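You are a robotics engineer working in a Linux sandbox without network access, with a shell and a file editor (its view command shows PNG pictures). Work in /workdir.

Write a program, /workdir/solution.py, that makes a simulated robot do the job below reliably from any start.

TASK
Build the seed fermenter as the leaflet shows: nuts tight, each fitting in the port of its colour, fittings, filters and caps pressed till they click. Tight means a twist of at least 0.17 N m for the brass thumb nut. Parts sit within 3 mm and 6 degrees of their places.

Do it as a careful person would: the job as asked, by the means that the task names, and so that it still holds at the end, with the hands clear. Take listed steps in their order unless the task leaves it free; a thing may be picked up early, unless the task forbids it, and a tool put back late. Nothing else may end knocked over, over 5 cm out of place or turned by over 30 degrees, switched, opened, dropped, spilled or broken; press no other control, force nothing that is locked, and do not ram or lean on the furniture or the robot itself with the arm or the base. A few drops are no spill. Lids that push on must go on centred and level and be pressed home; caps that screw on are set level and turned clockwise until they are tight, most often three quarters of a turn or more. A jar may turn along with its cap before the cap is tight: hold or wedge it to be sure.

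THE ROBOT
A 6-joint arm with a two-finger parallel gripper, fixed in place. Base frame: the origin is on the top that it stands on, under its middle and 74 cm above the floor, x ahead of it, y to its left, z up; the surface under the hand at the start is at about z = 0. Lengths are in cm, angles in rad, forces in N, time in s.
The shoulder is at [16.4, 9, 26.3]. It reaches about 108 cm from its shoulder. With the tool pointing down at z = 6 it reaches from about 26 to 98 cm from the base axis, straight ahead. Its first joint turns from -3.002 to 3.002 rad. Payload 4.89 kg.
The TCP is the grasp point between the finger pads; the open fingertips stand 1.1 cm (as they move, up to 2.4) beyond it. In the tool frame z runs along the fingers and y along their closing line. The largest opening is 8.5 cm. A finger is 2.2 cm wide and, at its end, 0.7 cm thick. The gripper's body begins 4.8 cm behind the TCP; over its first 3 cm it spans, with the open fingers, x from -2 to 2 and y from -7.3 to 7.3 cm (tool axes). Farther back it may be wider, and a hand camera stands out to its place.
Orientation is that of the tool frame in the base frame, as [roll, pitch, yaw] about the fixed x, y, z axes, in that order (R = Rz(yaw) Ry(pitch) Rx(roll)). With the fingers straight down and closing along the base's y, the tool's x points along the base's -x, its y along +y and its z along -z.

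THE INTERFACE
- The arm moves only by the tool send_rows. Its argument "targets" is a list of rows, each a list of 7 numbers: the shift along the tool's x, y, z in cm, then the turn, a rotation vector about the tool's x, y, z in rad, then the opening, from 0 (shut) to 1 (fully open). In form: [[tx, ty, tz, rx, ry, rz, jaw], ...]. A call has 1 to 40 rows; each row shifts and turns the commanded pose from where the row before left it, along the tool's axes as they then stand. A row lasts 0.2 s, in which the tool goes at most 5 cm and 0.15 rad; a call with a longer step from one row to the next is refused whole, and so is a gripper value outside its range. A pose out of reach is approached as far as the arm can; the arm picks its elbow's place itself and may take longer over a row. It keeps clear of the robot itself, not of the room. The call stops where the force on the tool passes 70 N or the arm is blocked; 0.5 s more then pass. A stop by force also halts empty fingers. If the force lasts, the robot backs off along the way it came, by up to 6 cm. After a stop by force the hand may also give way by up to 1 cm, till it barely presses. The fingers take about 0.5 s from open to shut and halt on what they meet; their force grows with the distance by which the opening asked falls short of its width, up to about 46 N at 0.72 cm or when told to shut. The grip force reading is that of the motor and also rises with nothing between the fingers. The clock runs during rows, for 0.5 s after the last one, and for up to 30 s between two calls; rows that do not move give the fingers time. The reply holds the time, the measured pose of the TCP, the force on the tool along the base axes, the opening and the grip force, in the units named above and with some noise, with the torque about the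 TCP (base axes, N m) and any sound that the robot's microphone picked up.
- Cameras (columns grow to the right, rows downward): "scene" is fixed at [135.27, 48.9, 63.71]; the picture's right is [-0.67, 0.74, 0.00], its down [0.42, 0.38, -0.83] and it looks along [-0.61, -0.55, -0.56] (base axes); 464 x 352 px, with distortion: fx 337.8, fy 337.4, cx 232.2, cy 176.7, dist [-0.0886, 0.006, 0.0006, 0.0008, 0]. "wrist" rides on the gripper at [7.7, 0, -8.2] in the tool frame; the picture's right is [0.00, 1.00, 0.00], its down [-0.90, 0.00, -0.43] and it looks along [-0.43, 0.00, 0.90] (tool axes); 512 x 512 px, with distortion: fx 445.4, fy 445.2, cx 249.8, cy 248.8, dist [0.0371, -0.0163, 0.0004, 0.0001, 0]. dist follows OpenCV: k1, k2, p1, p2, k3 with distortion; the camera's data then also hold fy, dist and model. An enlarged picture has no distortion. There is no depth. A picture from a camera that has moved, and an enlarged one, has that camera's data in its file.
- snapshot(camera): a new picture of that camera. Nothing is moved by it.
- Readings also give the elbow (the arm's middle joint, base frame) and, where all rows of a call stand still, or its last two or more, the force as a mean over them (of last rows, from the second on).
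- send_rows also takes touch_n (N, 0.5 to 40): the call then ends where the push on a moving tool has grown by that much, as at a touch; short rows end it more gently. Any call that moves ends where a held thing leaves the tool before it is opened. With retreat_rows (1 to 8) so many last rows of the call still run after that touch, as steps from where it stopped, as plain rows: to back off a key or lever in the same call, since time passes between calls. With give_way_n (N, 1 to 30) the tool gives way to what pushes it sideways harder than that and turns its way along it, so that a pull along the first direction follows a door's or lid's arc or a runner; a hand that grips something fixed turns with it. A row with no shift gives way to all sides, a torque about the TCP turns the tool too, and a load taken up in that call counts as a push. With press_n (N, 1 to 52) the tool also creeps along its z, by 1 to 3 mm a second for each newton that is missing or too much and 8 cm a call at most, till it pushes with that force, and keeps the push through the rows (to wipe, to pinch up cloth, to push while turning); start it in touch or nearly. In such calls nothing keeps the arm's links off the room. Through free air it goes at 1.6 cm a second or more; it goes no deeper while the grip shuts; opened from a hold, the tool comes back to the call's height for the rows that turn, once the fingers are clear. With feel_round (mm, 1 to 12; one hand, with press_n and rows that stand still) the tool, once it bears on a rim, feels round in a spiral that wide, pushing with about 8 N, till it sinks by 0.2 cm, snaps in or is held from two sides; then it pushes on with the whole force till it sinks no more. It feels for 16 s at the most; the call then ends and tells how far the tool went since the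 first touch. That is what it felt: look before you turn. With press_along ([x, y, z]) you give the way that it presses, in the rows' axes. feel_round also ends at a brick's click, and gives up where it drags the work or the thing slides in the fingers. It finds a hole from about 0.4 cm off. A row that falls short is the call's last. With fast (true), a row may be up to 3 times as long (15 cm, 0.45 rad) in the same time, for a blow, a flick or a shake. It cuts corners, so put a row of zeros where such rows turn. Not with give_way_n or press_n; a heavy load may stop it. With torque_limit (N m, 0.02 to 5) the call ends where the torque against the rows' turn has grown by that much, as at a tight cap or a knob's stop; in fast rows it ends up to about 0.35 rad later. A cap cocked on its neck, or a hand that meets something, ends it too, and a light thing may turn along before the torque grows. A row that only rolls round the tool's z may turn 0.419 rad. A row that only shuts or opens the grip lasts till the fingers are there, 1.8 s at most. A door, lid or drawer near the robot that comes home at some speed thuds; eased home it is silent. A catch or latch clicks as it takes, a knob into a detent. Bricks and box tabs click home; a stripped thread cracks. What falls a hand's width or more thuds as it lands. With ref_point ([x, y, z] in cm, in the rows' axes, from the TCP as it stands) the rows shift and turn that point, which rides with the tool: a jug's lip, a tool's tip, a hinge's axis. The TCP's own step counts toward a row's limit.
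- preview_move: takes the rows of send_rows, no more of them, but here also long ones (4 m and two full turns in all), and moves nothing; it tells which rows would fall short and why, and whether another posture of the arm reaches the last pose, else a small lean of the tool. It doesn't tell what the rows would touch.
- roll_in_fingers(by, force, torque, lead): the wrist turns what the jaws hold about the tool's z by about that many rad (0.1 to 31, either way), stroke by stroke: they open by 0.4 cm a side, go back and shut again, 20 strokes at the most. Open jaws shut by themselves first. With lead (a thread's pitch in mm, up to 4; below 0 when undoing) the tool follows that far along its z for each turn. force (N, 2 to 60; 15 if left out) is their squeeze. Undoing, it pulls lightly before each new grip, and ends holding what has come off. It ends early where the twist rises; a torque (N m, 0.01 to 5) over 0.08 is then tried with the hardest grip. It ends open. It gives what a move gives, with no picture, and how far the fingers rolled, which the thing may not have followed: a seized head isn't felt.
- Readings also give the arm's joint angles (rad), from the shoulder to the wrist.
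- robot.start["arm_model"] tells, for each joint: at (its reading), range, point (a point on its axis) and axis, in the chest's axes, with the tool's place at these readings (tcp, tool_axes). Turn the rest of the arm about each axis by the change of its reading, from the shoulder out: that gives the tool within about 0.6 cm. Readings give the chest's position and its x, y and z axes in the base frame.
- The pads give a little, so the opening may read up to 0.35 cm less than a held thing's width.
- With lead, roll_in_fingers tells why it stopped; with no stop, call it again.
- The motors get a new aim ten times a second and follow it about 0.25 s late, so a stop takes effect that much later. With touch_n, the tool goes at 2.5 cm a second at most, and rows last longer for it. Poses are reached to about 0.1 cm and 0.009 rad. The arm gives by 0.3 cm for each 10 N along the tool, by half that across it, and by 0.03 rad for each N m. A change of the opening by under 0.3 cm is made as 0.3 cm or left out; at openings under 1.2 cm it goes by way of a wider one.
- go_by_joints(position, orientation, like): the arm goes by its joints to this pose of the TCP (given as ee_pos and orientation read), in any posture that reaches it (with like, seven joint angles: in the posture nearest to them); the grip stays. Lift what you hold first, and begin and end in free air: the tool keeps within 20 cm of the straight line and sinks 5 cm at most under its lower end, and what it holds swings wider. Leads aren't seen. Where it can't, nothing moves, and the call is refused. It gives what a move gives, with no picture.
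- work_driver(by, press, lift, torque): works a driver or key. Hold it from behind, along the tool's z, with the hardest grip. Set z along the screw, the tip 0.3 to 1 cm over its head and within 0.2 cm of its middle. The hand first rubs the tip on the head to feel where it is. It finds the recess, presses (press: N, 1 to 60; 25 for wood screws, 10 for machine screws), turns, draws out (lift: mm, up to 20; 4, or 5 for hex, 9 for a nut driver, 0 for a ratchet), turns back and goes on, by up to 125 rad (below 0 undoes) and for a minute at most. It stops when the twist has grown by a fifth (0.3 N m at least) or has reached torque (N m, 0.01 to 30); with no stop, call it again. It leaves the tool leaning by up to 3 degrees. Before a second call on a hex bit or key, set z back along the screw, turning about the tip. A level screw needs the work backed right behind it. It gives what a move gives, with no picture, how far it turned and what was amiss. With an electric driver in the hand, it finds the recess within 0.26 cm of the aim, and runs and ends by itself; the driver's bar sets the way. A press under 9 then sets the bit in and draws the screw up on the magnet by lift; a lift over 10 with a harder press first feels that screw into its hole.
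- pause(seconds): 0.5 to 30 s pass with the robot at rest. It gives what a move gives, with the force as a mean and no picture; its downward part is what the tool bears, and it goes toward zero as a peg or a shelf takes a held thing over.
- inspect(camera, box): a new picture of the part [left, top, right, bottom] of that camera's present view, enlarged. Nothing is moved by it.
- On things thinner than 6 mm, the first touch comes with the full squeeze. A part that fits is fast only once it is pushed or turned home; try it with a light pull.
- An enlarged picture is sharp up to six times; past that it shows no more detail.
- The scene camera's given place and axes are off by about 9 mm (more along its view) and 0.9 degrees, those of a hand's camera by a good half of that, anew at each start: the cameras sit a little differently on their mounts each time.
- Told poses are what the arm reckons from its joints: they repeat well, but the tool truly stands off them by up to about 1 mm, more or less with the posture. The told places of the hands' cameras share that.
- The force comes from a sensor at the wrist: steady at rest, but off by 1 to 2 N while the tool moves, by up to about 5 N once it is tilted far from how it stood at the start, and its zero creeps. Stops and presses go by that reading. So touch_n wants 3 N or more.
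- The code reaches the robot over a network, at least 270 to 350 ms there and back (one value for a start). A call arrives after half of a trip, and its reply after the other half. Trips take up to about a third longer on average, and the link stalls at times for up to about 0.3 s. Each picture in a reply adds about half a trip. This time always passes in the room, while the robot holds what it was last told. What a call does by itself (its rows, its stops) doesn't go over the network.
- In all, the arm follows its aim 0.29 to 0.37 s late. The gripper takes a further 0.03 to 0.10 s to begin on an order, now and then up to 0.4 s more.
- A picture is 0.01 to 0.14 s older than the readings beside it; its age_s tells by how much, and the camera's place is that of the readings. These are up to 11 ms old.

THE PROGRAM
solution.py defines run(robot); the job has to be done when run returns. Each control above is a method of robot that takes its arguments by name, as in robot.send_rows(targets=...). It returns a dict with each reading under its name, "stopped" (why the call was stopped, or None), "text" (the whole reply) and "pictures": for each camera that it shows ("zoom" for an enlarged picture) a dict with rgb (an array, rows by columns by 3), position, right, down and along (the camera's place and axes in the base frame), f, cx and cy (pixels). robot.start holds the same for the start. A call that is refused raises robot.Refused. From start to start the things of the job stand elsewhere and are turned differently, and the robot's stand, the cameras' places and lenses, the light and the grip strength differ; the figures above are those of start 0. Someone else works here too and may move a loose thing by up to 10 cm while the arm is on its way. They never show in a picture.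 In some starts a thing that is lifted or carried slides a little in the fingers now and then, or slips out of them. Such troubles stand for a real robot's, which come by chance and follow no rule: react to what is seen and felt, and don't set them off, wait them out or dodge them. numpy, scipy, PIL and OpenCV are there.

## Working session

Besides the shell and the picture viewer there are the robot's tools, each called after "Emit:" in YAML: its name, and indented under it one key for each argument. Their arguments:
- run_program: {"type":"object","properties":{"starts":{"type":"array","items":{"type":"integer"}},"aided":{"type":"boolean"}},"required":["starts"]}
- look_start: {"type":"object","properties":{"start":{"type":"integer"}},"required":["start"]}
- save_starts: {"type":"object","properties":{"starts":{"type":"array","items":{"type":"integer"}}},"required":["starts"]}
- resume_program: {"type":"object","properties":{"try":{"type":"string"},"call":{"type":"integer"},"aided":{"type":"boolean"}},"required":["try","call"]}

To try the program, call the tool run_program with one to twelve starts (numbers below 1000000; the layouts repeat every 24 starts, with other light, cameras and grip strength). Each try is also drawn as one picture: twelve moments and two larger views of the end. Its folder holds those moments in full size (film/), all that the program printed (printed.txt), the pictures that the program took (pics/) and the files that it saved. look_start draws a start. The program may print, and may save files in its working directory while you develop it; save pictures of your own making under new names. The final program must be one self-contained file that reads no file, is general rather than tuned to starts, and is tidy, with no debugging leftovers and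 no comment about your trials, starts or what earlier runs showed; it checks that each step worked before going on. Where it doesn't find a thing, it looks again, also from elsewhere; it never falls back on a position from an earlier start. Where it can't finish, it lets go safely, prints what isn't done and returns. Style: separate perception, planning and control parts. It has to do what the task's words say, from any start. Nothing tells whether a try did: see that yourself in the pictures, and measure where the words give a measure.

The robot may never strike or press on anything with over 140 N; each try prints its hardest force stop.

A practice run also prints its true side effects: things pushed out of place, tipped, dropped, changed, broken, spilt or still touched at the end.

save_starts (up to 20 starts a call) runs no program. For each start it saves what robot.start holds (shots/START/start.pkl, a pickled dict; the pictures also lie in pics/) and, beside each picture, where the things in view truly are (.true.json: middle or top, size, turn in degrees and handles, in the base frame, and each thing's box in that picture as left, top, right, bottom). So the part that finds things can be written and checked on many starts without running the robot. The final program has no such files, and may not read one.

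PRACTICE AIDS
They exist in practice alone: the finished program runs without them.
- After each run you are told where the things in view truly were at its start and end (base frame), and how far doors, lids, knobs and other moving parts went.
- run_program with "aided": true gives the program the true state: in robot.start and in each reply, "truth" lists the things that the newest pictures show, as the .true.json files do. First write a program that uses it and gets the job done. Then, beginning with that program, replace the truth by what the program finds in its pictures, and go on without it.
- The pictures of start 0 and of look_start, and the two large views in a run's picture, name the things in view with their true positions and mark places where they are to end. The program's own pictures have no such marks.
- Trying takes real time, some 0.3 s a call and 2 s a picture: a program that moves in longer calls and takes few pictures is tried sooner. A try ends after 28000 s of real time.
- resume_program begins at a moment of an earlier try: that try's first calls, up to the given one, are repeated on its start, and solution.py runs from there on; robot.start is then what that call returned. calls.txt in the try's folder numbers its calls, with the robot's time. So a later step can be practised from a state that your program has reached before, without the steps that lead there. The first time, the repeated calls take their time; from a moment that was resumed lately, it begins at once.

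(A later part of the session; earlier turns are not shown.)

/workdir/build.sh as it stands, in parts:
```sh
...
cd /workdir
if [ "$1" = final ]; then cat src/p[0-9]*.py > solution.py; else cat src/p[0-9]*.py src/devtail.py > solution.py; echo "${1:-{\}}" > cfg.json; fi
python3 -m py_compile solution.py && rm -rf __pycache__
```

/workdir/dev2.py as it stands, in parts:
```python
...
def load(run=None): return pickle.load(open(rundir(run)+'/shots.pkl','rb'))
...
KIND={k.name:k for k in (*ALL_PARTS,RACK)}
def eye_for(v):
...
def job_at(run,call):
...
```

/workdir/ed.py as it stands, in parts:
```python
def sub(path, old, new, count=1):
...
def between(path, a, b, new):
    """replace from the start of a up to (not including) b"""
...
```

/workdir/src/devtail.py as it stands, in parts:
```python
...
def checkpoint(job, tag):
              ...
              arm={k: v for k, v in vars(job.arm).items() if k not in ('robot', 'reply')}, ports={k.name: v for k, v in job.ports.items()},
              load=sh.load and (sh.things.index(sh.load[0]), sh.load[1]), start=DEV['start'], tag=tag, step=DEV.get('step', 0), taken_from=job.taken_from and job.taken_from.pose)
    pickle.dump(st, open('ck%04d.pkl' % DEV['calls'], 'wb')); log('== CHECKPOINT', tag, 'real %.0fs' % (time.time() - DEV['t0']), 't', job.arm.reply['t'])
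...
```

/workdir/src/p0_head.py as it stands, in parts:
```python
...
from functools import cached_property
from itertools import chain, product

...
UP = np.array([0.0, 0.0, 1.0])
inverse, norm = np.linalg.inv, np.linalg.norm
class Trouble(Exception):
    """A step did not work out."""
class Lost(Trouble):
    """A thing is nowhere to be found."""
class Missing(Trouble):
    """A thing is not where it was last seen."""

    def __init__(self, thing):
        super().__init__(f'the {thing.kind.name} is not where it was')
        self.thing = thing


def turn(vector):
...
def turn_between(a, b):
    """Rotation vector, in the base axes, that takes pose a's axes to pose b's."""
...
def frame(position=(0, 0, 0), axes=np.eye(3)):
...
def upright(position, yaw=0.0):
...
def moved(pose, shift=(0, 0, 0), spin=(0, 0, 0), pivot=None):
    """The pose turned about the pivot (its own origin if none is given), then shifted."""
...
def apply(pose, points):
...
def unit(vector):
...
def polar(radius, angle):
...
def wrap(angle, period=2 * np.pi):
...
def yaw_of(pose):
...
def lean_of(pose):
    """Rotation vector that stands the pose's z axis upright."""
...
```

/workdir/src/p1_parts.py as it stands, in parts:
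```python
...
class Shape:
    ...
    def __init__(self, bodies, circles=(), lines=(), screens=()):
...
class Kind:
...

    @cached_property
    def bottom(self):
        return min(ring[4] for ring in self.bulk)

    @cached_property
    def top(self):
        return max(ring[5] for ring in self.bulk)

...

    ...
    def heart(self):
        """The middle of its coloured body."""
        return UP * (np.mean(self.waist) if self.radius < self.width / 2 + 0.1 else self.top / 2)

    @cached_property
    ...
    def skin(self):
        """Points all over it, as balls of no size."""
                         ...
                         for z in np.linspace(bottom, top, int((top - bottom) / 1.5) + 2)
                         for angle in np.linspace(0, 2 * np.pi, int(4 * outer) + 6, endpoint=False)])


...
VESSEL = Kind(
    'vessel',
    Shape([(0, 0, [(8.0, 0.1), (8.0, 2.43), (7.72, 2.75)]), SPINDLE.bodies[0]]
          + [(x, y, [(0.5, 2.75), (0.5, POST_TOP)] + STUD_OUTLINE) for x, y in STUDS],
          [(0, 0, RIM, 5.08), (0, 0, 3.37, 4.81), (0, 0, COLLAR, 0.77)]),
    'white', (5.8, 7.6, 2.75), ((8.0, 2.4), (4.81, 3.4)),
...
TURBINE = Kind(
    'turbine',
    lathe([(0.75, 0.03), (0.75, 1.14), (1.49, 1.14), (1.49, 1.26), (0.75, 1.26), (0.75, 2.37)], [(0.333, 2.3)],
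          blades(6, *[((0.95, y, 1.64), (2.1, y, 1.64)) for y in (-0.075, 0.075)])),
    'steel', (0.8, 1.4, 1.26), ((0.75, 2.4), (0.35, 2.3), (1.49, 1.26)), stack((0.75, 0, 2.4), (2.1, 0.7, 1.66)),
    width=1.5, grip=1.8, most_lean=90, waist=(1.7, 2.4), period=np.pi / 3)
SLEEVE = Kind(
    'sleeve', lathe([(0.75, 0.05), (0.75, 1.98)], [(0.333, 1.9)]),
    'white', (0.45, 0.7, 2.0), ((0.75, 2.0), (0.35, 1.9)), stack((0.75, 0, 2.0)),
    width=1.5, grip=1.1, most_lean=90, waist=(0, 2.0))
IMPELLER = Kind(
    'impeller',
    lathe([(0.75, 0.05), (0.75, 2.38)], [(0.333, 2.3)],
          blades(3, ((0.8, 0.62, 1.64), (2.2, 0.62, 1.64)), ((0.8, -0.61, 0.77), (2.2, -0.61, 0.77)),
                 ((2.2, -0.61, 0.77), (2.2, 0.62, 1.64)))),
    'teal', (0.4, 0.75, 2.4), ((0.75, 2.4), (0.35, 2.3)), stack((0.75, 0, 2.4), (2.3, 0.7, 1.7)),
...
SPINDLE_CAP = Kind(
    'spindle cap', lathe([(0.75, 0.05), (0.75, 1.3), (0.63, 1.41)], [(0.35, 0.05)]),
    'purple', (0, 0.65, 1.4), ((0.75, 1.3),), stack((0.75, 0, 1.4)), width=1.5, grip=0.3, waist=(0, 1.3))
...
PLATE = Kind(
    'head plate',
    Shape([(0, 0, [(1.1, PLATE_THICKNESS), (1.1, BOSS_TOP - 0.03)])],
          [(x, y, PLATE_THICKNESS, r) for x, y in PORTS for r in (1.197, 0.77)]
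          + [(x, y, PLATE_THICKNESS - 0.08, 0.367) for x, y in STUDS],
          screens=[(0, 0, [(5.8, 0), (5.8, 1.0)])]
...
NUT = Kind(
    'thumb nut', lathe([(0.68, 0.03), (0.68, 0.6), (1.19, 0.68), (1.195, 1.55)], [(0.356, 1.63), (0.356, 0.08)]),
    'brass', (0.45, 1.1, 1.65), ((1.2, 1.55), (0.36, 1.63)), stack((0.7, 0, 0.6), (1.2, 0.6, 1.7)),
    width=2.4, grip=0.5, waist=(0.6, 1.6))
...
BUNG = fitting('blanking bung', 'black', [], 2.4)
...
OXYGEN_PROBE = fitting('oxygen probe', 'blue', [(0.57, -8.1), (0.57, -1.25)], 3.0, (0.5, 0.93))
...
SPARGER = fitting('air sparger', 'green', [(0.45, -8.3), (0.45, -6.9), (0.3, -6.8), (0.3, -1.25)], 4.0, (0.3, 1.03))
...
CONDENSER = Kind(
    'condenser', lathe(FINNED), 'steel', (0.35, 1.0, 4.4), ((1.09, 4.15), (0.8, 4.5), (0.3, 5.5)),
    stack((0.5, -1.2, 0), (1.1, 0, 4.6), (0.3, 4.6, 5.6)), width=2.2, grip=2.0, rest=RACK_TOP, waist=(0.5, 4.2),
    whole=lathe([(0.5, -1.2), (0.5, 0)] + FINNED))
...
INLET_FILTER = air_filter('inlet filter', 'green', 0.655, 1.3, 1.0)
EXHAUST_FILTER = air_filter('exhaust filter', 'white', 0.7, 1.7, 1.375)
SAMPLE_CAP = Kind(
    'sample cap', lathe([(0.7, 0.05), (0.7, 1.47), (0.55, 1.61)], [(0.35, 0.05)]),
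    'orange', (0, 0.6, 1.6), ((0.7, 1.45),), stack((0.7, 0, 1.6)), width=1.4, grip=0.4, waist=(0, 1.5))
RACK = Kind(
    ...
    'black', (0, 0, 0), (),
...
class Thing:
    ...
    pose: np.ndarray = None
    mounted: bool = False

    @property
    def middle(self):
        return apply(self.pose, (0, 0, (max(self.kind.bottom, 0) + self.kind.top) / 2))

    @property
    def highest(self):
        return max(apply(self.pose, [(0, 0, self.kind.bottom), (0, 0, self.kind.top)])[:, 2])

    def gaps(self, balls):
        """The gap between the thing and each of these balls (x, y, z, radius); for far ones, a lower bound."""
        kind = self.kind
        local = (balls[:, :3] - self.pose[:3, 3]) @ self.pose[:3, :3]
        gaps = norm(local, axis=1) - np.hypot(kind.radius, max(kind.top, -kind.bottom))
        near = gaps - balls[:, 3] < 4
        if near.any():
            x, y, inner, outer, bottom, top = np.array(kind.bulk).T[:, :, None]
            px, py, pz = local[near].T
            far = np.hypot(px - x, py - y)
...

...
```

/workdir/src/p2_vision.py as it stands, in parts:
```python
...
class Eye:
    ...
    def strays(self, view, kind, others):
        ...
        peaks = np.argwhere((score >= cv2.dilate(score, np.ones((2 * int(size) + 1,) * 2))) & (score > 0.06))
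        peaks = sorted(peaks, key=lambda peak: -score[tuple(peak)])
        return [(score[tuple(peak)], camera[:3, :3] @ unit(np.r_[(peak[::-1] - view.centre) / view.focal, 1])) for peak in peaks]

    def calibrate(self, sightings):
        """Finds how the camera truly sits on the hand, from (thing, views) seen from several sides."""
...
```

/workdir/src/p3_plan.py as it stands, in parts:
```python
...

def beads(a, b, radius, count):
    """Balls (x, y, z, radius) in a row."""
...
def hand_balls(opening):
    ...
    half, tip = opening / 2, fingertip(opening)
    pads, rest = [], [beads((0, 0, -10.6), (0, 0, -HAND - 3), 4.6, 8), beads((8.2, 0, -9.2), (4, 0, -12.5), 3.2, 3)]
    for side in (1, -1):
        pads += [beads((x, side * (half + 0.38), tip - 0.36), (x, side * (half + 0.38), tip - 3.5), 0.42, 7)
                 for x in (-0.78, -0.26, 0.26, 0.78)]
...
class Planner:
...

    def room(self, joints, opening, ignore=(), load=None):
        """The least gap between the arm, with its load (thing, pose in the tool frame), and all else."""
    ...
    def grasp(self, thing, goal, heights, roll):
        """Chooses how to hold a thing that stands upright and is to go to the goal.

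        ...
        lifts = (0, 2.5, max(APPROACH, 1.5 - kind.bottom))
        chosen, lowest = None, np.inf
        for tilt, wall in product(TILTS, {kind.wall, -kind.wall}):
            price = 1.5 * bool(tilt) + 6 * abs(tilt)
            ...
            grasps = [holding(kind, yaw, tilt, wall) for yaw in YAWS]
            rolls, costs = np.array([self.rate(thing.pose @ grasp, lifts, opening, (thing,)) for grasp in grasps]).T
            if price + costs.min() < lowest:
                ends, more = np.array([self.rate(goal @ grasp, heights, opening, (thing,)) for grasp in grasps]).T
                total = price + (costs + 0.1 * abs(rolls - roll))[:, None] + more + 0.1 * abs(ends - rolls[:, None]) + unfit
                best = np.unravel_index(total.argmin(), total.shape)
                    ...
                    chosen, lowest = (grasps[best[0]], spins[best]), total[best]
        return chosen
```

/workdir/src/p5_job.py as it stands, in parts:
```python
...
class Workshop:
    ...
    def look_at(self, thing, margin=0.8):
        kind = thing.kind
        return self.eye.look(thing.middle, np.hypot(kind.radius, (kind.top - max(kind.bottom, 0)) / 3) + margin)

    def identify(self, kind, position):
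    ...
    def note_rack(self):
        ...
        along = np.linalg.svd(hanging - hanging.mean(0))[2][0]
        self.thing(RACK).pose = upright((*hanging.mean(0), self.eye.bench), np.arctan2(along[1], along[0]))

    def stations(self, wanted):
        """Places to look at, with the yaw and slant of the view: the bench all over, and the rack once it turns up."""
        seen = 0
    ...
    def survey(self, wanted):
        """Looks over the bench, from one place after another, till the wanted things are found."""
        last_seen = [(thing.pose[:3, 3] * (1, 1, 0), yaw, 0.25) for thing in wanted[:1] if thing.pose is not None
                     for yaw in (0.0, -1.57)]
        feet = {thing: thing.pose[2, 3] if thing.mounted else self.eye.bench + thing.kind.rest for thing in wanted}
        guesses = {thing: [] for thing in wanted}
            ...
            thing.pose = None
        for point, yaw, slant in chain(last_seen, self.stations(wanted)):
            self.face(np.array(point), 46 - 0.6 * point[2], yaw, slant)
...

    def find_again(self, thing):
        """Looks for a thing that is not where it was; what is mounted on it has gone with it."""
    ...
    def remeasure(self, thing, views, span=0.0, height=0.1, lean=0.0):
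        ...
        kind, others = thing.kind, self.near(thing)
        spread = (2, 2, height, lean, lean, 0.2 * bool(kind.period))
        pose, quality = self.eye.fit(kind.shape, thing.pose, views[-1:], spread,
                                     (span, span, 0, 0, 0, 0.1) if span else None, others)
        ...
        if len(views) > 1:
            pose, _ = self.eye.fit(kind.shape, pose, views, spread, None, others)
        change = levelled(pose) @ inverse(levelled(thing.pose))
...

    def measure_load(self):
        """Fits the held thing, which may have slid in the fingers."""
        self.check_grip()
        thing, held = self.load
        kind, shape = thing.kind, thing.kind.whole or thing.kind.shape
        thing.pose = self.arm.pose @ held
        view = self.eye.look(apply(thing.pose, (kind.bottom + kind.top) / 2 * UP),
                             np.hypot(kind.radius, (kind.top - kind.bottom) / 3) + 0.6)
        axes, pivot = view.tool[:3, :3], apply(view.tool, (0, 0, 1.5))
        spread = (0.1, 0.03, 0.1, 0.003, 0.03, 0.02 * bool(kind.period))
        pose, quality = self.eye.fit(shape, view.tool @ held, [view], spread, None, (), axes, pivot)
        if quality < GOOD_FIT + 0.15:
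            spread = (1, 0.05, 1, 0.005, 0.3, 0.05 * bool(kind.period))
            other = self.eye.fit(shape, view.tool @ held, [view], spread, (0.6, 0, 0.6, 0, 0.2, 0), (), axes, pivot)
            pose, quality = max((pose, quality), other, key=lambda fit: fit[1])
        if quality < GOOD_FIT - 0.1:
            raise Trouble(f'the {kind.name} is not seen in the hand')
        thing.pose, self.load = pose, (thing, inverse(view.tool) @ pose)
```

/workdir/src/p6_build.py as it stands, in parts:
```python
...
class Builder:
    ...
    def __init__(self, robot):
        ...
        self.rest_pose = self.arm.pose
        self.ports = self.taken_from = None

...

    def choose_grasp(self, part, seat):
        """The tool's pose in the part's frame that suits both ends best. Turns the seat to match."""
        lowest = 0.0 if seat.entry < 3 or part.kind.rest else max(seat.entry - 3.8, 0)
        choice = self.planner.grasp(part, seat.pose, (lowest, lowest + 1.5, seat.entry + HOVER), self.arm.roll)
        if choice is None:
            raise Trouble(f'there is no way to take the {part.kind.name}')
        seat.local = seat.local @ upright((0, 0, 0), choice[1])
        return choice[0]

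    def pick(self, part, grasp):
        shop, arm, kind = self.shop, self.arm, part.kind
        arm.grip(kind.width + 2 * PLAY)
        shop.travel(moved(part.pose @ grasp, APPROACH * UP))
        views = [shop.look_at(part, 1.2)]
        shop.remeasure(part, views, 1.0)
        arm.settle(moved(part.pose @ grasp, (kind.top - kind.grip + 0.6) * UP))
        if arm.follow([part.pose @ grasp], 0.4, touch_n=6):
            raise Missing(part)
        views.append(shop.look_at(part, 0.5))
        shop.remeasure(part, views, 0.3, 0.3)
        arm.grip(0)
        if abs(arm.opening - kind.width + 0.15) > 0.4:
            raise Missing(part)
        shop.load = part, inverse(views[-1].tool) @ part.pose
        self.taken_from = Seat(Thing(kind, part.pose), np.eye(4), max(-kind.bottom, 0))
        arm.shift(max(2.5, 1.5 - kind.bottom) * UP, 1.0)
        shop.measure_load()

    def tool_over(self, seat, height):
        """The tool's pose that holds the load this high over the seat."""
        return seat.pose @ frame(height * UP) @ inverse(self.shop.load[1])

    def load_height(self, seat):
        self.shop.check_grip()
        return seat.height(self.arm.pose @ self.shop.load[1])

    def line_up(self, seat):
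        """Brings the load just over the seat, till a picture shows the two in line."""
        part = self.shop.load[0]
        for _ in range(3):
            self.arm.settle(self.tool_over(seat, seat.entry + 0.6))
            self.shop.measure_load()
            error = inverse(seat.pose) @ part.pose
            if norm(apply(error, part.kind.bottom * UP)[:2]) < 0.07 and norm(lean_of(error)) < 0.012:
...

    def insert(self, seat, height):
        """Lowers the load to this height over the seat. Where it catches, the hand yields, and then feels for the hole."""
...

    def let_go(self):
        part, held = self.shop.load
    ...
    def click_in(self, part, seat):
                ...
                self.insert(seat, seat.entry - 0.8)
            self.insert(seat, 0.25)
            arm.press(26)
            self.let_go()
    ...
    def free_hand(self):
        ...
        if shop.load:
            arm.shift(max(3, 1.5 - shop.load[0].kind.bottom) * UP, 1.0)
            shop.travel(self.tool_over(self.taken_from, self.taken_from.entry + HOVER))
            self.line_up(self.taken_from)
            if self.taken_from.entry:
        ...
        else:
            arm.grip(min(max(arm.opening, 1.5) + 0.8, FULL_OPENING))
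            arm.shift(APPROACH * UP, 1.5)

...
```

View /workdir/v/a.png

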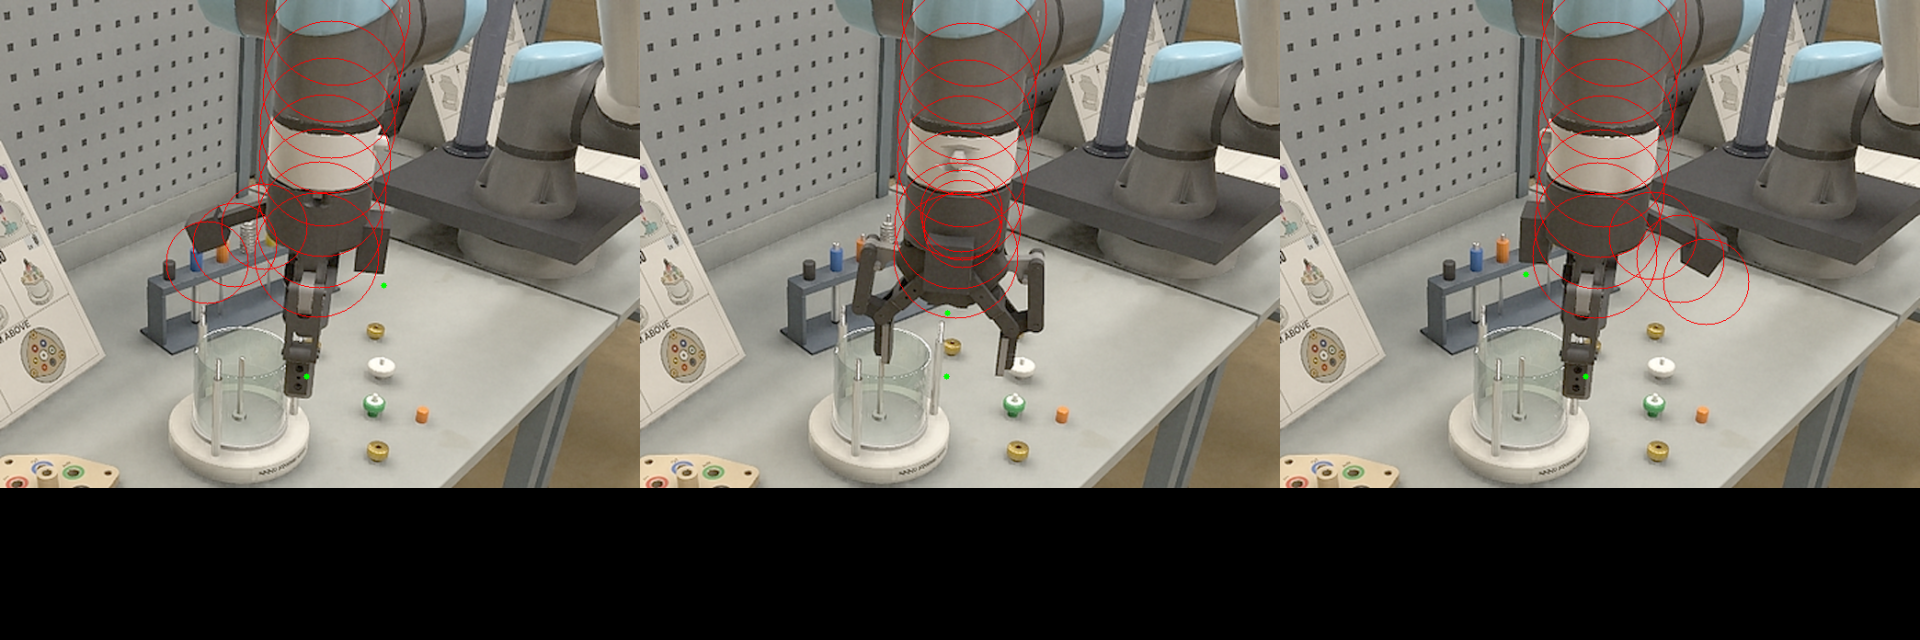

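```bash
cd /workdir
cat > e1.py <<'E'
from ed import *
P='p3_plan.py'
sub(P,"beads((8.2, 0, -9.2), (4, 0, -12.5), 3.2, 3)]\n    for side in (1, -1):\n","beads((8.2, 0, -9.3), (4, 0, -13), 2.4, 4)]\n    for side in (1, -1):\n        rest.append(beads((-4.6, 0.8 * side, -9.6), (-4.6, 0.8 * side, -11.6), 1.6, 2))\n")
sub(P,"""        \"\"\"Chooses how to hold a thing that stands upright and is to go to the goal.""","""        \"\"\"Chooses how to hold a thing from its top, so that it can go to the goal.""")
sub(P,"""            rolls, costs = np.array([self.rate(thing.pose @ grasp, lifts, opening, (thing,)) for grasp in grasps]).T
""","""            rolls, costs = np.array([self.rate(thing.pose @ grasp, lifts, opening, (thing,))
                                     if is_pinch(thing.pose @ grasp, kind.width, floor) else (0, np.inf)
                                     for grasp in grasps]).T
""")
sub(P,"""        chosen, lowest = None, np.inf
        for tilt, wall""","""        chosen, lowest, floor = None, np.inf, thing.lowest
        for tilt, wall""")
sub(P,"""def beads(""",'''def pad_corners(pose, width):
    """The two corners of the fingertips, midway between the fingers."""
    return apply(pose, [(x, 0, fingertip(width)) for x in (-1.1, 1.1)])


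def is_pinch(pose, width, floor):
    """Whether the fingers, at this pose of the tool, close on a level line and clear of the floor."""
    return abs(pose[2, 1]) < 0.07 and pad_corners(pose, width)[:, 2].min() > floor + 0.12


def pinches(thing, yaw, tilt):
    """Tool poses with this yaw and tilt that pinch a fallen thing, each with the length of its waist between the pads."""
    kind, axes, floor = thing.kind, heading(yaw, tilt), thing.lowest
    waist = apply(thing.pose, np.outer(np.linspace(*kind.waist, 31), UP))
    for aside, deep in product(np.arange(-1.5, 1.6, 0.25), np.arange(-0.25, 1.3, 0.25)):
        pose = frame(waist.mean(0) + axes @ (aside, 0, deep - fingertip(kind.width)), axes)
        x, _, z = apply(inverse(pose), waist).T
        length = np.ptp(kind.waist) * np.mean((abs(x) < 1.05) & (z < fingertip(kind.width) - 0.05))
        is_clear = kind.is_plain or apply(inverse(thing.pose), pad_corners(pose, kind.width))[:, 2].min() > kind.grip
        if length > 0.4 and is_clear and is_pinch(pose, kind.width, floor):
            yield pose, length


def upturns(thing):
    """Ways to turn a fallen thing upright, or else nearer to that, and to stand it on the bench or hang it up.

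    Each is a cost, the tool's pose in the thing's frame, and the thing's new pose with its heart over the origin.
    """
    kind, axis = thing.kind, thing.pose[:3, 2]
    yaws = YAWS[::6] if abs(axis[2]) > 0.997 else np.arctan2(axis[1], axis[0]) + np.array([0, np.pi])
    for yaw, tilt in product(yaws, np.radians(np.arange(-40, 66, 7.5))):
        options, lean = list(pinches(thing, yaw, tilt)), np.arctan2(axis[:2] @ polar(1, yaw), axis[2])
        for left in (0,) if kind.rest else (0, 0.15, -0.15, 0.3, -0.3, 1.0, -1.0, 1.4, -1.4, 1.75, -1.75):
            swing = wrap(left - lean)
            if not options or not -0.7 < tilt + swing < 1.15 or abs(left) > max(abs(lean) - 0.5, 0):
                continue
            axes = turn((0, swing, 0)) @ turn(-yaw * UP) @ thing.pose[:3, :3]
            axes = axes if left else turn(lean_of(frame(axes=axes))) @ axes
            pose = frame(-axes @ kind.heart * (1, 1, 0), axes)
            pose[2, 3] = -Thing(kind, pose).lowest * (not kind.rest)
            ways = []
            for tool, length in options:
                grasp = inverse(thing.pose) @ tool
                drop = max(0.1 - pad_corners(pose @ grasp, kind.width)[:, 2].min(), 0)
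                cost = (3 * max(1.6 - length, 0) ** 2 + 4 * drop + 3 * abs(left) + 8 * (abs(left) > 0.5)
                        + 0.5 * (abs(tilt) + abs(tilt + swing)))
                ways += [(cost, grasp, moved(pose, drop * UP))] * int(drop < 0.6 * (not kind.rest) + 1e-6)
            yield from sorted(ways, key=lambda way: way[0])[:1]


def beads(''')
between(P,"        return chosen\n",None,'''        return chosen

    def free_places(self, thing, bench):
        """Places on the bench with the most room round them, the nearer to the thing the better."""
        places = np.array([(x, y, bench) for x in np.arange(44, 95, 5.0) for y in np.arange(-10, 11, 5.0)])
        balls = [np.array([(x, y, z, 0) for z in (1, 8)]) for x, y, _ in places]
        room = np.array([min(self.gap_to_things(pair, (thing,)), 9) for pair in balls]) - thing.kind.radius
        return places[np.argsort(0.04 * norm(places - thing.middle, axis=1) - room)[:3]]

    def upturn(self, thing, places):
        """Chooses how to pick up a fallen thing and set it down at one of the places.

        Returns the tool's pose in the thing's frame and the thing's new pose, or None.
        """
        kind, opening = thing.kind, thing.kind.width + 2 * PLAY
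        lifts = (0, 2.5, max(APPROACH, 1.5 - kind.bottom))
        chosen, lowest = None, np.inf
        for price, grasp, pose in sorted(upturns(thing), key=lambda way: way[0]):
            if price >= lowest:
                break
            price += self.rate(thing.pose @ grasp, lifts, opening, (thing,))[1]
            for goal in (upright(place, yaw) @ pose for place, yaw in product(places, YAWS[::6])):
                if price + 0.3 < lowest:
                    cost = price + self.rate(goal @ grasp, lifts, opening, (thing,))[1]
                    if cost < lowest:
                        chosen, lowest = (grasp, goal), cost
        return chosen


''')
P='p1_parts.py'
sub(P,"""        return UP * (np.mean(self.waist) if self.radius < self.width / 2 + 0.1 else self.top / 2)
""","""        return UP * (np.mean(self.waist) if self.is_plain else self.top / 2)
""")
sub(P,"""    @cached_property
    def heart(self):""","""    @cached_property
    def is_plain(self):
        \"\"\"Whether it is nowhere wider than at its waist.\"\"\"
        return self.radius < self.width / 2 + 0.1

    @cached_property
    def heart(self):""")
between(P,"    @property\n    def highest","    def gaps(",'''    @property
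    def highest(self):
        return apply(self.pose, self.kind.skin[:, :3])[:, 2].max()

    @property
    def lowest(self):
        return apply(self.pose, self.kind.skin[:, :3])[:, 2].min()

    @property
    def leans(self):
        return self.pose[2, 2] < np.cos(0.1)

    @property
    def shape(self):
        return self.kind.whole if self.kind.whole and self.leans else self.kind.shape

''')
sub(P,"    mounted: bool = False\n","    mounted: bool = False\n    slot: np.ndarray = None  # where it hung in the rack\n")
sub(P,"int(4 * outer) + 6","int(4 * outer) + 10")

P='p5_job.py'
sub(P,"""        self.thing(RACK).pose = upright((*hanging.mean(0), self.eye.bench), np.arctan2(along[1], along[0]))
""","""        self.thing(RACK).pose = upright((*hanging.mean(0), self.eye.bench), np.arctan2(along[1], along[0]))
        for thing in self.things:
            thing.slot = thing.pose if thing.kind.rest else None
""")
between(P,"    def find_again(","    def calibrate(",'''    def landing(self, view, ray, kind):
        """Where the heart of a part that is seen along this ray would be, lying on the bench or on a known thing."""
        eye, above = self.eye.camera(view)[:3, 3], min(kind.radius, 1.2)
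        balls = beads(eye, eye + ray * (self.eye.bench + above - eye[2]) / min(ray[2], -0.1), above, 150)
        for thing in self.things:
            if thing.pose is not None and thing.kind.radius > 3:
                balls = balls[:np.argmax(np.r_[thing.gaps(balls) < 0, True]) + 1]
        return balls[-1, :3]

    def settled(self, kind, pose):
        """The pose, set straight if it is that of a part standing on the bench or hanging in the rack."""
        foot = self.eye.bench + kind.rest
        if Thing(kind, pose).leans or abs(pose[2, 3] - foot) > 0.5:
            return pose
        return upright((*pose[:2, 3], foot), yaw_of(pose))

    def examine(self, kind, pose, view):
        """Looks from two more sides at what the view shows in this pose. Returns its true pose, if it is of this kind."""
        eye, shape, others = self.eye, kind.whole or kind.shape, self.near(Thing(kind, pose))
        views, poses = [view], [pose]
        for yaw in (2.1, -2.1):
            heart = apply(poses[0], kind.heart)
            self.face(heart, 22 + kind.reach, yaw, 0.5)
            views.insert(0, eye.look(heart, kind.reach + 1.5))
            poses = [eye.fit(shape, pose, views, (1, 1, 2, 0.1, 0.1, 0.1), (0, 0, 2.5 / len(views), 0, 0, 0), others,
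                             eye.sight_axes(views[1], heart), heart, (0.15, 0.1, 0.06, 0.04))[0] for pose in poses[:4]]
            heart = apply(max(poses, key=lambda pose: eye.evidence(shape, pose, views, others)), kind.heart)
            poses += eye.attitudes(kind, heart, views[0], others)[:4]
            poses.sort(key=lambda pose: -eye.evidence(shape, pose, views[:1], others))
        poses = [eye.fit(shape, pose, views, (1, 1, 1, 0.1, 0.1, 0.1), None, others, widths=(0.2, 0.1, 0.06, 0.04))[0]
                 for pose in poses]
        pose = max(poses, key=lambda pose: eye.evidence(shape, pose, views, others))
        if kind is PLATE:
            pose = eye.orient(kind, pose, view, others)
        pose, quality = eye.fit(shape, pose, views, (1, 1, 1, 0.1, 0.1, 0.1), None, others, widths=(0.06, 0.04, 0.03))
        return self.settled(kind, pose) if quality > GOOD_FIT + 0.05 else None

    def hunt(self, thing):
        """Looks over the bench, from the thing's last place outward, for a loose thing that may lie any way up."""
        eye, kind, last = self.eye, thing.kind, thing.pose[:2, 3]
        thing.pose, tried = None, []
        known = [other for other in self.things if other.pose is not None]
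        for place, yaw, slant in sorted([(last, 0.0, 0.2)] + STATIONS, key=lambda station: norm(station[0] - last)):
            self.face(np.r_[place, 0], 46, yaw, slant)
            view, finds = eye.look(), []
            eye.note_bench(view)
            points = [self.landing(view, ray, kind) for ray in eye.strays(view, kind, known)]
            points = [point for point in points if self.planner.is_on_bench(point) and eye.sees(view, point, kind.radius)
                      and sum(norm(point - other) < 1.5 for other in tried) < 2]
            for point in points[:2]:
                tried.append(point)
                close, others = eye.look(point, kind.reach + 1.5), self.near(Thing(kind, frame(point)))
                pose = eye.attitudes(kind, point, close, others)[0]
                worth = eye.evidence(kind.whole or kind.shape, pose, [close], others)
                finds.append((worth, pose, close))
                if worth > 30:
                    break
            for worth, pose, close in sorted(finds, key=lambda find: -find[0]):
                if worth > 8 and thing.pose is None:
                    thing.pose = self.examine(kind, pose, close)
            if thing.pose is not None:
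                return
        raise Lost(f'the {kind.name} is not found')

    def find_again(self, thing):
        """Looks for a thing that is not where it was; what is mounted on it has gone with it."""
        if not thing.mounted:
            return self.hunt(thing)
        riders = [other for other in self.things if other.mounted and other is not thing]
        places = [inverse(thing.pose) @ rider.pose for rider in riders]
        for rider in riders:
            rider.pose = None
        self.survey([thing])
        for rider, place in zip(riders, places):
            rider.pose = thing.pose @ place

''')
sub(P,"""        last_seen = [(thing.pose[:3, 3] * (1, 1, 0), yaw, 0.25) for thing in wanted[:1] if thing.pose is not None
                     for yaw in (0.0, -1.57)]
""","")
sub(P,"chain(last_seen, self.stations(wanted))","self.stations(wanted)")
sub('p0_head.py',"import chain, product","import product")
sub(P,"""        kind = thing.kind
        return self.eye.look(thing.middle, np.hypot(kind.radius, (kind.top - max(kind.bottom, 0)) / 3) + margin)""","""        kind = thing.kind
        size = kind.reach if thing.leans else np.hypot(kind.radius, (kind.top - max(kind.bottom, 0)) / 3)
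        return self.eye.look(thing.middle, size + margin)""")
sub(P,"""        spread = (2, 2, height, lean, lean, 0.2 * bool(kind.period))
        pose, quality = self.eye.fit(kind.shape, thing.pose, views[-1:], spread,""","""        lean = 0.03 if thing.leans else lean
        spread = (2, 2, height, lean, lean, 0.2 * bool(kind.period or thing.leans))
        pose, quality = self.eye.fit(thing.shape, thing.pose, views[-1:], spread,""")
sub(P,"pose, _ = self.eye.fit(kind.shape, pose, views, spread, None, others)","pose, _ = self.eye.fit(thing.shape, pose, views, spread, None, others)")
between(P,"    def measure_load(",None,'''    def measure_load(self):
        """Fits the held thing, which may have slid or turned in the fingers. Tells whether the picture shows it."""
        self.check_grip()
        thing, held = self.load
        kind, shape = thing.kind, thing.kind.whole or thing.kind.shape
        thing.pose = self.arm.pose @ held
        view = self.eye.look(apply(thing.pose, (kind.bottom + kind.top) / 2 * UP),
                             np.hypot(kind.radius, (kind.top - kind.bottom) / 3) + 0.6)
        start, axes, pivot = view.tool @ held, view.tool[:3, :3], apply(view.tool, (0, 0, 1.5))
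        spin = bool(kind.period) or held[2, 2] > -0.95
        pose, quality = self.eye.fit(shape, start, [view], (0.1, 0.03, 0.1, 0.003, 0.03, 0.02 * spin), None, (), axes, pivot)
        if quality < SURE_FIT:
            spins = np.arange(-4, 5) * 0.3 / kind.radius if kind.period else [0]
            starts = [moved(start, spin=pitch * axes[:, 1], pivot=pivot) @ upright((0, 0, 0), angle)
                      for pitch, angle in product((0, -0.3, 0.3), spins)]
            fits = [self.eye.fit(shape, other, [view], (1, 0.05, 1, 0.005, 0.3, 0.1 * spin), (0.8, 0, 0.8, 0, 0.17, 0),
                                 (), axes, pivot) for other in starts]
            pose, quality = max([(pose, quality + 0.04)] + fits, key=lambda fit: fit[1])
        if quality > GOOD_FIT:
            thing.pose, self.load = pose, (thing, inverse(view.tool) @ pose)
        return quality > GOOD_FIT


''')
P='p2_vision.py'
sub(P,"""        peaks = sorted(peaks, key=lambda peak: -score[tuple(peak)])
        return [(score[tuple(peak)], camera[:3, :3] @ unit(np.r_[(peak[::-1] - view.centre) / view.focal, 1])) for peak in peaks]""","""        return [camera[:3, :3] @ unit(np.r_[(peak[::-1] - view.centre) / view.focal, 1])
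                for peak in sorted(peaks, key=lambda peak: -score[tuple(peak)])]""")
P='p3_plan.py'
sub(P,"    def room(self, joints",'''    def is_on_bench(self, point):
        return 22 < point[0] < 118 and point[1] < 21 and self.gap_to_furniture(np.array([(*point[:2], 1, 0)])) > 0

    def room(self, joints''')

P='p6_build.py'
between(P,"    def choose_grasp(","    def tool_over(",'''    def choose_grasp(self, part, seat):
        """The tool's pose in the part's frame that suits both ends best. Turns the seat to match.

        A part that cannot be taken as it lies is first stood up.
        """
        lowest = 0.0 if seat.entry < 3 or part.kind.rest else max(seat.entry - 3.8, 0)
        for _ in range(5):
            choice = self.planner.grasp(part, seat.pose, (lowest, lowest + 1.5, seat.entry + HOVER), self.arm.roll)
            if choice:
                seat.local = seat.local @ upright((0, 0, 0), choice[1])
                return choice[0]
            self.stand_up(part)
        raise Trouble(f'the {part.kind.name} does not stay upright')

    def stand_up(self, part):
        """Turns a fallen part upright, or part of the way: a fitting into its slot, any other on a free place."""
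        kind = part.kind
        places = [part.slot[:3, 3]] if kind.rest else self.planner.free_places(part, self.eye.bench)
        choice = None if kind.wall else self.planner.upturn(part, places)
        if choice is None:
            raise Missing(part, 'cannot be reached')
        self.pick(part, choice[0])
        self.spare = choice[1]
        self.set_down()
        if not kind.rest:
            self.arm.grip(FULL_OPENING)
            self.shop.hunt(part)

    def pick(self, part, grasp):
        shop, arm, kind = self.shop, self.arm, part.kind
        arm.grip(kind.width + 2 * PLAY)
        over = part.highest - pad_corners(part.pose @ grasp, kind.width)[:, 2].min() + 0.6
        shop.travel(moved(part.pose @ grasp, APPROACH * UP))
        views = [shop.look_at(part, 1.2)]
        shop.remeasure(part, views, 1.0)
        arm.settle(moved(part.pose @ grasp, min(over, APPROACH - 1) * UP))
        if arm.follow([part.pose @ grasp], 0.4, touch_n=6):
            raise Missing(part)
        views.append(shop.look_at(part, 0.5))
        shop.remeasure(part, views, 0.3, 0.3)
        arm.grip(0)
        if abs(arm.opening - kind.width + 0.15) > 0.4:
            raise Missing(part)
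        shop.load, self.spare = (part, inverse(views[-1].tool) @ part.pose), part.pose
        arm.shift(max(2.5, 1.5 - kind.bottom * (not part.leans)) * UP, 1.0)
        shop.measure_load()

    def set_down(self):
        """Sets the load down at its spare place, in the rack or where it can lie."""
        shop, (part, held) = self.shop, self.shop.load
        if part.kind.rest and not Thing(part.kind, self.spare).leans:
            slot = Seat(Thing(RACK, self.spare), np.eye(4), -part.kind.bottom)
            shop.travel(self.tool_over(slot, slot.entry + HOVER))
            self.line_up(slot)
            self.insert(slot, 0.3)
        else:
            shop.travel(moved(self.spare @ inverse(held), HOVER * UP))
            shop.measure_load()
            self.arm.settle(moved(self.spare @ inverse(shop.load[1]), UP))
        self.arm.follow([moved(self.spare @ inverse(shop.load[1]), -0.4 * UP)], 0.2, touch_n=4)
        self.let_go()
        part.pose = shop.settled(part.kind, part.pose)

''')
sub(P,"self.ports = self.taken_from = None","self.ports = self.spare = None")
sub(P,"""            self.shop.measure_load()
            error = inverse""","""            if not self.shop.measure_load():
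                raise Trouble(f'the {part.kind.name} is not seen in the hand')
            error = inverse""")
between(P,"            arm.shift(max(3, 1.5 - shop.load","        else:\n            arm.grip(min(",'''            arm.shift(max(3, 1.5 - shop.load[0].kind.bottom) * UP, 1.0)
            self.set_down()
''')
between(P,"    def insert(","    def let_go(",'''    def insert(self, seat, height, most=12):
        """Lowers the load to this height over the seat.

        Where it catches, the hand yields, then feels for the hole, and then pushes, with this force at most.
        """
        arm, caught_at, tries = self.arm, np.inf, 0
        arm.clicked = False
        for _ in range(7):
            now = self.load_height(seat)
            if now > height + 0.2 and not arm.clicked:
                now = self.lower(seat, height)
            if now < height + 0.2 or arm.clicked:
                return
            caught_at, tries = now, 0 if now < caught_at - 0.3 else tries + 1
            if tries > 3:
                break
            if tries % 2:
                arm.feel_in()
            else:
                arm.press(most if tries else 12, min(now - height - 0.15, 0.3))
        arm.shift((seat.entry + 1 - self.load_height(seat)) * UP, 1.0)
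        raise Trouble(f'the {self.shop.load[0].kind.name} does not go into its place')

''')
sub(P,"self.insert(seat, 0.25)\n","self.insert(seat, 0.25, 26)\n")
sub('p0_head.py',"""    def __init__(self, thing):
        super().__init__(f'the {thing.kind.name} is not where it was')""","""    def __init__(self, thing, how='is not where it was'):
        super().__init__(f'the {thing.kind.name} {how}')""")
sub('devtail.py',", taken_from=job.taken_from and job.taken_from.pose)",")")
E
python3 e1.py && ./build.sh && cat > t3.py <<'E'
from dev2 import *
import dev2
# in-hand refits
for r,n0,ns in (((24,8),173,(175,177)),((24,5),177,(179,181)),((23,4),262,(265,)),((24,2),487,(489,491)),((24,2),560,(562,))):
    V=views(r); F=fits(r)
    for n in ns:
        f=[f for f in F if f['views']==[n]][0]; k=KIND[f['name']]; v=V[n]; e=eye_for(v); e.mount=f['mount']
        s=Workshop.__new__(Workshop); s.eye=e; e.look=lambda *a: v
        class A: pose=v.tool; opening=v.opening
        s.arm=A; th=Thing(k); held=inverse(v.tool)@f['start']; s.load=(th,held)
        qs=[]; old=e.fit
        def fit(*a,**kw):
            p,q=old(*a,**kw); qs.append(q); return p,q
        e.fit=fit; t=time.time(); ok=s.measure_load()
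        print(r,n,k.name,ok,'%.2f -> %.2f'%(qs[0],max(qs)),(s.load[1]-held)[:3,3],np.degrees(turn_between(held,s.load[1])),'%.1fs'%(time.time()-t))
E
python3 t3.py
```

```text
(24, 8) 175 head plate True 0.22 -> 0.92 [-0.003  0.003  0.067] [-0.222 -0.085 -3.92 ] 2.6s
(24, 8) 177 head plate True 0.29 -> 0.91 [ 0.257  0.001 -0.329] [ 0.041  7.508 -4.041] 2.6s
(24, 5) 179 head plate True 0.22 -> 0.93 [-0.054 -0.059  0.472] [-0.045 -0.489 -3.98 ] 2.7s
(24, 5) 181 head plate True 0.23 -> 0.93 [-0.143 -0.061  0.493] [-0.353 -3.009 -4.08 ] 2.6s
(23, 4) 265 thumb nut False 0.07 -> 0.35 [0. 0. 0.] [0. 0. 0.] 0.2s
(24, 2) 489 oxygen probe True 0.46 -> 0.46 [-0.003 -0.042  0.019] [ 0.036 -0.029  0.   ] 0.2s
(24, 2) 491 oxygen probe True 0.48 -> 0.50 [-0.006 -0.007  0.018] [-0.066  0.135 -0.   ] 0.2s
(24, 2) 562 air sparger True 0.49 -> 0.70 [-0.119  0.001  0.694] [ 0.025 -0.13  -0.   ] 0.3s
```

```bash
cd /workdir && cat > t4.py <<'E'
from dev2 import *
j=job_at((24,7),53); sh=j.shop; sh.note_rack(); steps=j.steps()
rng=np.random.default_rng(1)
def tl(T): 
    z=T[:3,2]; return np.degrees(np.arccos(-z[2]))*np.sign(T[2,0]+1e-9)
for k,leans in ((SPINDLE_CAP,(90,180)),(SAMPLE_CAP,(90,180)),(SLEEVE,(90,)),(NUT,(56,90,180)),(INLET_FILTER,(61,90,136)),(EXHAUST_FILTER,(50,145)),(TURBINE,(33,90)),(IMPELLER,(30,90)),(BUNG,(88,)),(OXYGEN_PROBE,(88,)),(SPARGER,(90,)),(CONDENSER,(90,))):
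    part=sh.thing(k); seat=next(s for _,p,s in steps if p is part); keep=part.pose
    for lean in leans:
        out=[]
        for rep in range(2):
            while True:
                xy=rng.uniform((40,-10),(95,15))
                if j.planner.gap_to_things(np.array([(*xy,1,0)]),(part,))>3: break
            P=frame((*xy,0),turn(rng.uniform(0,6.3)*UP)@turn((np.radians(lean),0,0))); P[2,3]=-Thing(k,P).lowest; part.pose=P
            t=time.time(); g=j.planner.grasp(part,seat.pose,(0,1.5,seat.entry+3),0) if seat.holder.kind is VESSEL and seat.entry<3 else None
            c=j.planner.upturn(part,[part.slot[:3,3]] if k.rest else j.planner.free_places(part,0))
            if c is None: out.append('None at %s'%xy.round()); continue
            G,goal=c; w=apply(inverse(G),np.outer(np.linspace(*k.waist,31),UP)); L=np.ptp(k.waist)*np.mean((abs(w[:,0])<1.05)&(w[:,2]<fingertip(k.width)-.05))
            out.append('%s tilt %3.0f>%3.0f left %3.0f len %.2f drop %.2f %.1fs'%('D' if g else '-',tl(P@G),tl(goal@G),np.degrees(norm(lean_of(goal))),L,Thing(k,goal).lowest,time.time()-t))
        print('%-14s %3d'%(k.name,lean),' | '.join(out))
    part.pose=keep
E
python3 t4.py
```

```text
spindle cap     90 - tilt -10> 63 left  17 len 1.17 drop 0.00 0.2s | - tilt -10> 63 left  17 len 1.17 drop 0.00 0.3s
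spindle cap    180 - tilt  58>-22 left 100 len 1.01 drop 0.16 0.9s | - tilt  50>-30 left 100 len 0.96 drop 0.24 2.3s
sample cap      90 - tilt   5>-28 left  57 len 1.50 drop 0.00 0.2s | - tilt -10> 63 left  17 len 1.50 drop 0.05 0.2s
sample cap     180 - tilt  58>-22 left 100 len 1.11 drop 0.10 2.0s | - tilt -18> 62 left 100 len 0.97 drop 0.00 1.4s
sleeve          90 - tilt   5>-28 left  57 len 1.81 drop 0.00 0.2s | - tilt -10> 63 left  17 len 1.81 drop 0.00 0.2s
thumb nut       56 D tilt -18> 38 left   0 len 1.00 drop 0.00 0.5s | D tilt -17> 38 left   0 len 1.00 drop 0.00 0.5s
thumb nut       90 - tilt -25> 56 left   9 len 1.00 drop 0.00 0.5s | None at [89.  7.]
thumb nut      180 - tilt  50>-30 left 100 len 0.81 drop 0.00 0.9s | - tilt  50>-30 left 100 len 0.81 drop 0.00 2.3s
inlet filter    61 - tilt  20> 64 left  17 len 0.80 drop 0.00 0.4s | - tilt -40> 21 left   0 len 0.80 drop 0.00 0.2s
inlet filter    90 - tilt -10> 63 left  17 len 0.80 drop 0.00 0.3s | - tilt  58>-32 left   0 len 0.80 drop 0.00 0.1s
inlet filter   136 - tilt -32> 46 left  57 len 0.80 drop 0.00 0.1s | None at [60. -7.]
exhaust filter  50 - tilt  13>-38 left   0 len 0.80 drop 0.00 0.2s | - tilt   5> 55 left   0 len 0.80 drop 0.00 0.3s
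exhaust filter 145 - tilt  28>-37 left  80 len 0.80 drop 0.00 0.2s | - tilt  12> 57 left 100 len 0.80 drop 0.00 0.3s
turbine         33 - tilt  12> 46 left   0 len 0.43 drop 0.00 0.1s | None at [80. -5.]
turbine         90 - tilt -40> 50 left   0 len 0.41 drop 0.00 0.1s | - tilt  13> 45 left  57 len 0.65 drop 0.00 0.2s
impeller        30 - tilt  28> 57 left   0 len 0.41 drop 0.00 0.1s | - tilt  28> 58 left   0 len 0.41 drop 0.00 0.1s
impeller        90 - tilt  20> 53 left  57 len 0.70 drop 0.00 0.2s | - tilt  35>-38 left  17 len 0.41 drop 0.00 0.2s
blanking bung   88 None at [60.  9.] | - tilt  50>-38 left   0 len 1.16 drop 7.94 0.3s
oxygen probe    88 None at [87.  8.] | None at [56. 10.]
air sparger     90 None at [42. -5.] | None at [47. -9.]
condenser       90 - tilt -32> 58 left   0 len 1.67 drop 7.94 0.1s | None at [86. 13.]
```

```bash
cd /workdir && cat > t5.py <<'E'
from dev2 import *
j=job_at((24,7),53); sh=j.shop; P=j.planner; print(np.degrees(P.linkage.limits).round().tolist())
P.things=[]
for xy in ((45,5),(60,5),(85,5),(45,-18)):
    z=0.3 if xy[1]>0 else 10.5
    print(xy,'yaw:',' '.join('%4d'%a for a in range(0,360,30)))
    for tilt in (-45,-40,-35,-30,-25,45,55,60,65,70):
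        row=[]
        for yaw in range(0,360,30):
            A=heading(np.radians(yaw),np.radians(tilt)); T=frame((0,0,0),A); c=pad_corners(T,1.7); T[:3,3]=np.r_[xy,z]-c[c[:,2].argmin()]
            q=P.linkage.solve(T)
            row.append('   .' if q is None else '%4.1f'%P.room(q,2.9) if P.room_over(T,(0,2.5,5),2.9)>-1 else ' w%2d'%0)
        print('   %4d      '%tilt,' '.join(row))
E
python3 t5.py
```

```text
[[-168.0, 168.0], [-93.0, 110.0], [8.0, 162.0], [-64.0, 271.0], [-168.0, 168.0], [-173.0, 173.0]]
(45, 5) yaw:    0   30   60   90  120  150  180  210  240  270  300  330
    -45          .    .  1.0  1.0  1.0  1.0    .  1.0  1.0  1.0  1.0  1.0
    -40        w 0  w 0  1.0  1.0  1.0  1.0    .  1.0  1.0  1.0  1.0  1.0
    -35        1.0  1.0  1.0  1.0  1.0  1.0  1.0  1.0  1.0  1.0  1.0  1.0
    -30        1.0  1.0  1.0  1.0  1.0  1.0  1.0  1.0  1.0  1.0  1.0  1.0
    -25        1.0  1.0  1.0  1.0  1.0  1.0  1.0  1.0  1.0  1.0  1.0  1.0
     45        1.0  1.0  1.0  1.0  1.0  1.0    .    .  1.0  1.0  1.0  1.0
     55        1.0  1.0  1.0  1.0  1.0  1.0    .    .  1.0  1.0  1.0  1.0
     60        1.0  1.0  1.0  1.0  1.0    .    .    .  1.0  1.0  1.0  1.0
     65        0.6  0.6  0.6  0.6  0.6    .    .    .  0.6  0.6  0.6  0.6
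     70       -0.5 -0.5 -0.5 -0.5 -0.5    .    .    . -0.5 -0.5 -0.5 -0.5
(60, 5) yaw:    0   30   60   90  120  150  180  210  240  270  300  330
    -45        1.0  1.0  1.0  1.0  1.0  1.0    .  1.0  1.0  1.0  1.0  1.0
    -40        1.0  1.0  1.0  1.0  1.0  1.0    .  1.0  1.0  1.0  1.0  1.0
    -35        1.0  1.0  1.0  1.0  1.0  1.0    .  1.0  1.0  1.0  1.0  1.0
    -30        1.0  1.0  1.0  1.0  1.0  1.0    .  1.0  1.0  1.0  1.0  1.0
    -25        1.0  1.0  1.0  1.0  1.0  1.0    .  1.0  1.0  1.0  1.0  1.0
     45        1.0  1.0  1.0  1.0  1.0  1.0  1.0  1.0  1.0  1.0  1.0  1.0
     55        1.0  1.0  1.0  1.0  1.0  1.0  1.0  1.0  1.0  1.0  1.0  1.0
     60        1.0  1.0  1.0  1.0  1.0 -0.0 -0.5  1.0  1.0  1.0  1.0  1.0
     65        0.6  0.6  0.6  0.6  0.6  w 0    . -0.4  0.6  0.6  0.6  0.6
     70       -0.5 -0.5 -0.5 -0.5 -0.8  w 0    .  w 0 -0.5 -0.5 -0.5 -0.5
(85, 5) yaw:    0   30   60   90  120  150  180  210  240  270  300  330
    -45        1.0  1.0  1.0  1.0  1.0    .    .    .  1.0  1.0  1.0  1.0
    -40        1.0  1.0  1.0  1.0  1.0    .    .    .  1.0  1.0  1.0  1.0
    -35        1.0  1.0  1.0  1.0  1.0    .    .    .  1.0  1.0  1.0  1.0
    -30        1.0  1.0  1.0  1.0  1.0  1.0    .  1.0  1.0  1.0  1.0  1.0
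    -25        1.0  1.0  1.0  1.0  1.0  1.0    .  1.0  1.0  1.0  1.0  1.0
     45          .    .  1.0  1.0  1.0  1.0    .  1.0  1.0  1.0  1.0    .
     55          .    .    .  1.0  1.0  1.0    .  1.0  1.0  w 0    .    .
     60          .    .    .  1.0  1.0 -0.1    .  0.8  1.0  w 0    .    .
     65          .    .    .  0.6  0.6  w 0    .  w 0  0.6  w 0    .    .
     70          .    .    . -0.5  w 0  w 0    .  w 0 -0.5  w 0    .    .
(45, -18) yaw:    0   30   60   90  120  150  180  210  240  270  300  330
    -45       11.2 10.3  2.9  0.2 -0.4    .  7.3 10.9 11.2 11.2 11.2 11.2
    -40       11.2 11.2  4.6  2.2  1.5    .  7.6 11.2 11.2 11.2 11.2 11.2
    -35       11.2 11.2  6.5  4.1  3.4  5.7  8.0 11.2 11.2 11.2 11.2 11.2
    -30       11.2 11.2  8.4  6.0  5.3  7.4  8.6 11.2 11.2 11.2 11.2 11.2
    -25       11.2 11.2 10.4  7.9  7.3  9.2  9.2 11.2 11.2 11.2 11.2 11.2
     45        7.7 11.1 11.2 11.2 11.2 11.2 11.2 10.3  2.9  0.2 -0.4  2.6
     55        6.4  9.7 11.2 11.2 11.2  w 0    .  8.6 -0.1  w 0  w 0 -0.4
     60        5.6  9.5 11.2 11.2 10.1    .    .  7.8  w 0  w 0  w 0  w 0
     65        4.6  9.3 10.8 10.8  7.6    .    .  7.2  w 0  w 0  w 0  w 0
     70        2.8  9.1  9.7  9.7    .    .    .  6.7  w 0  w 0  w 0  w 0
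```

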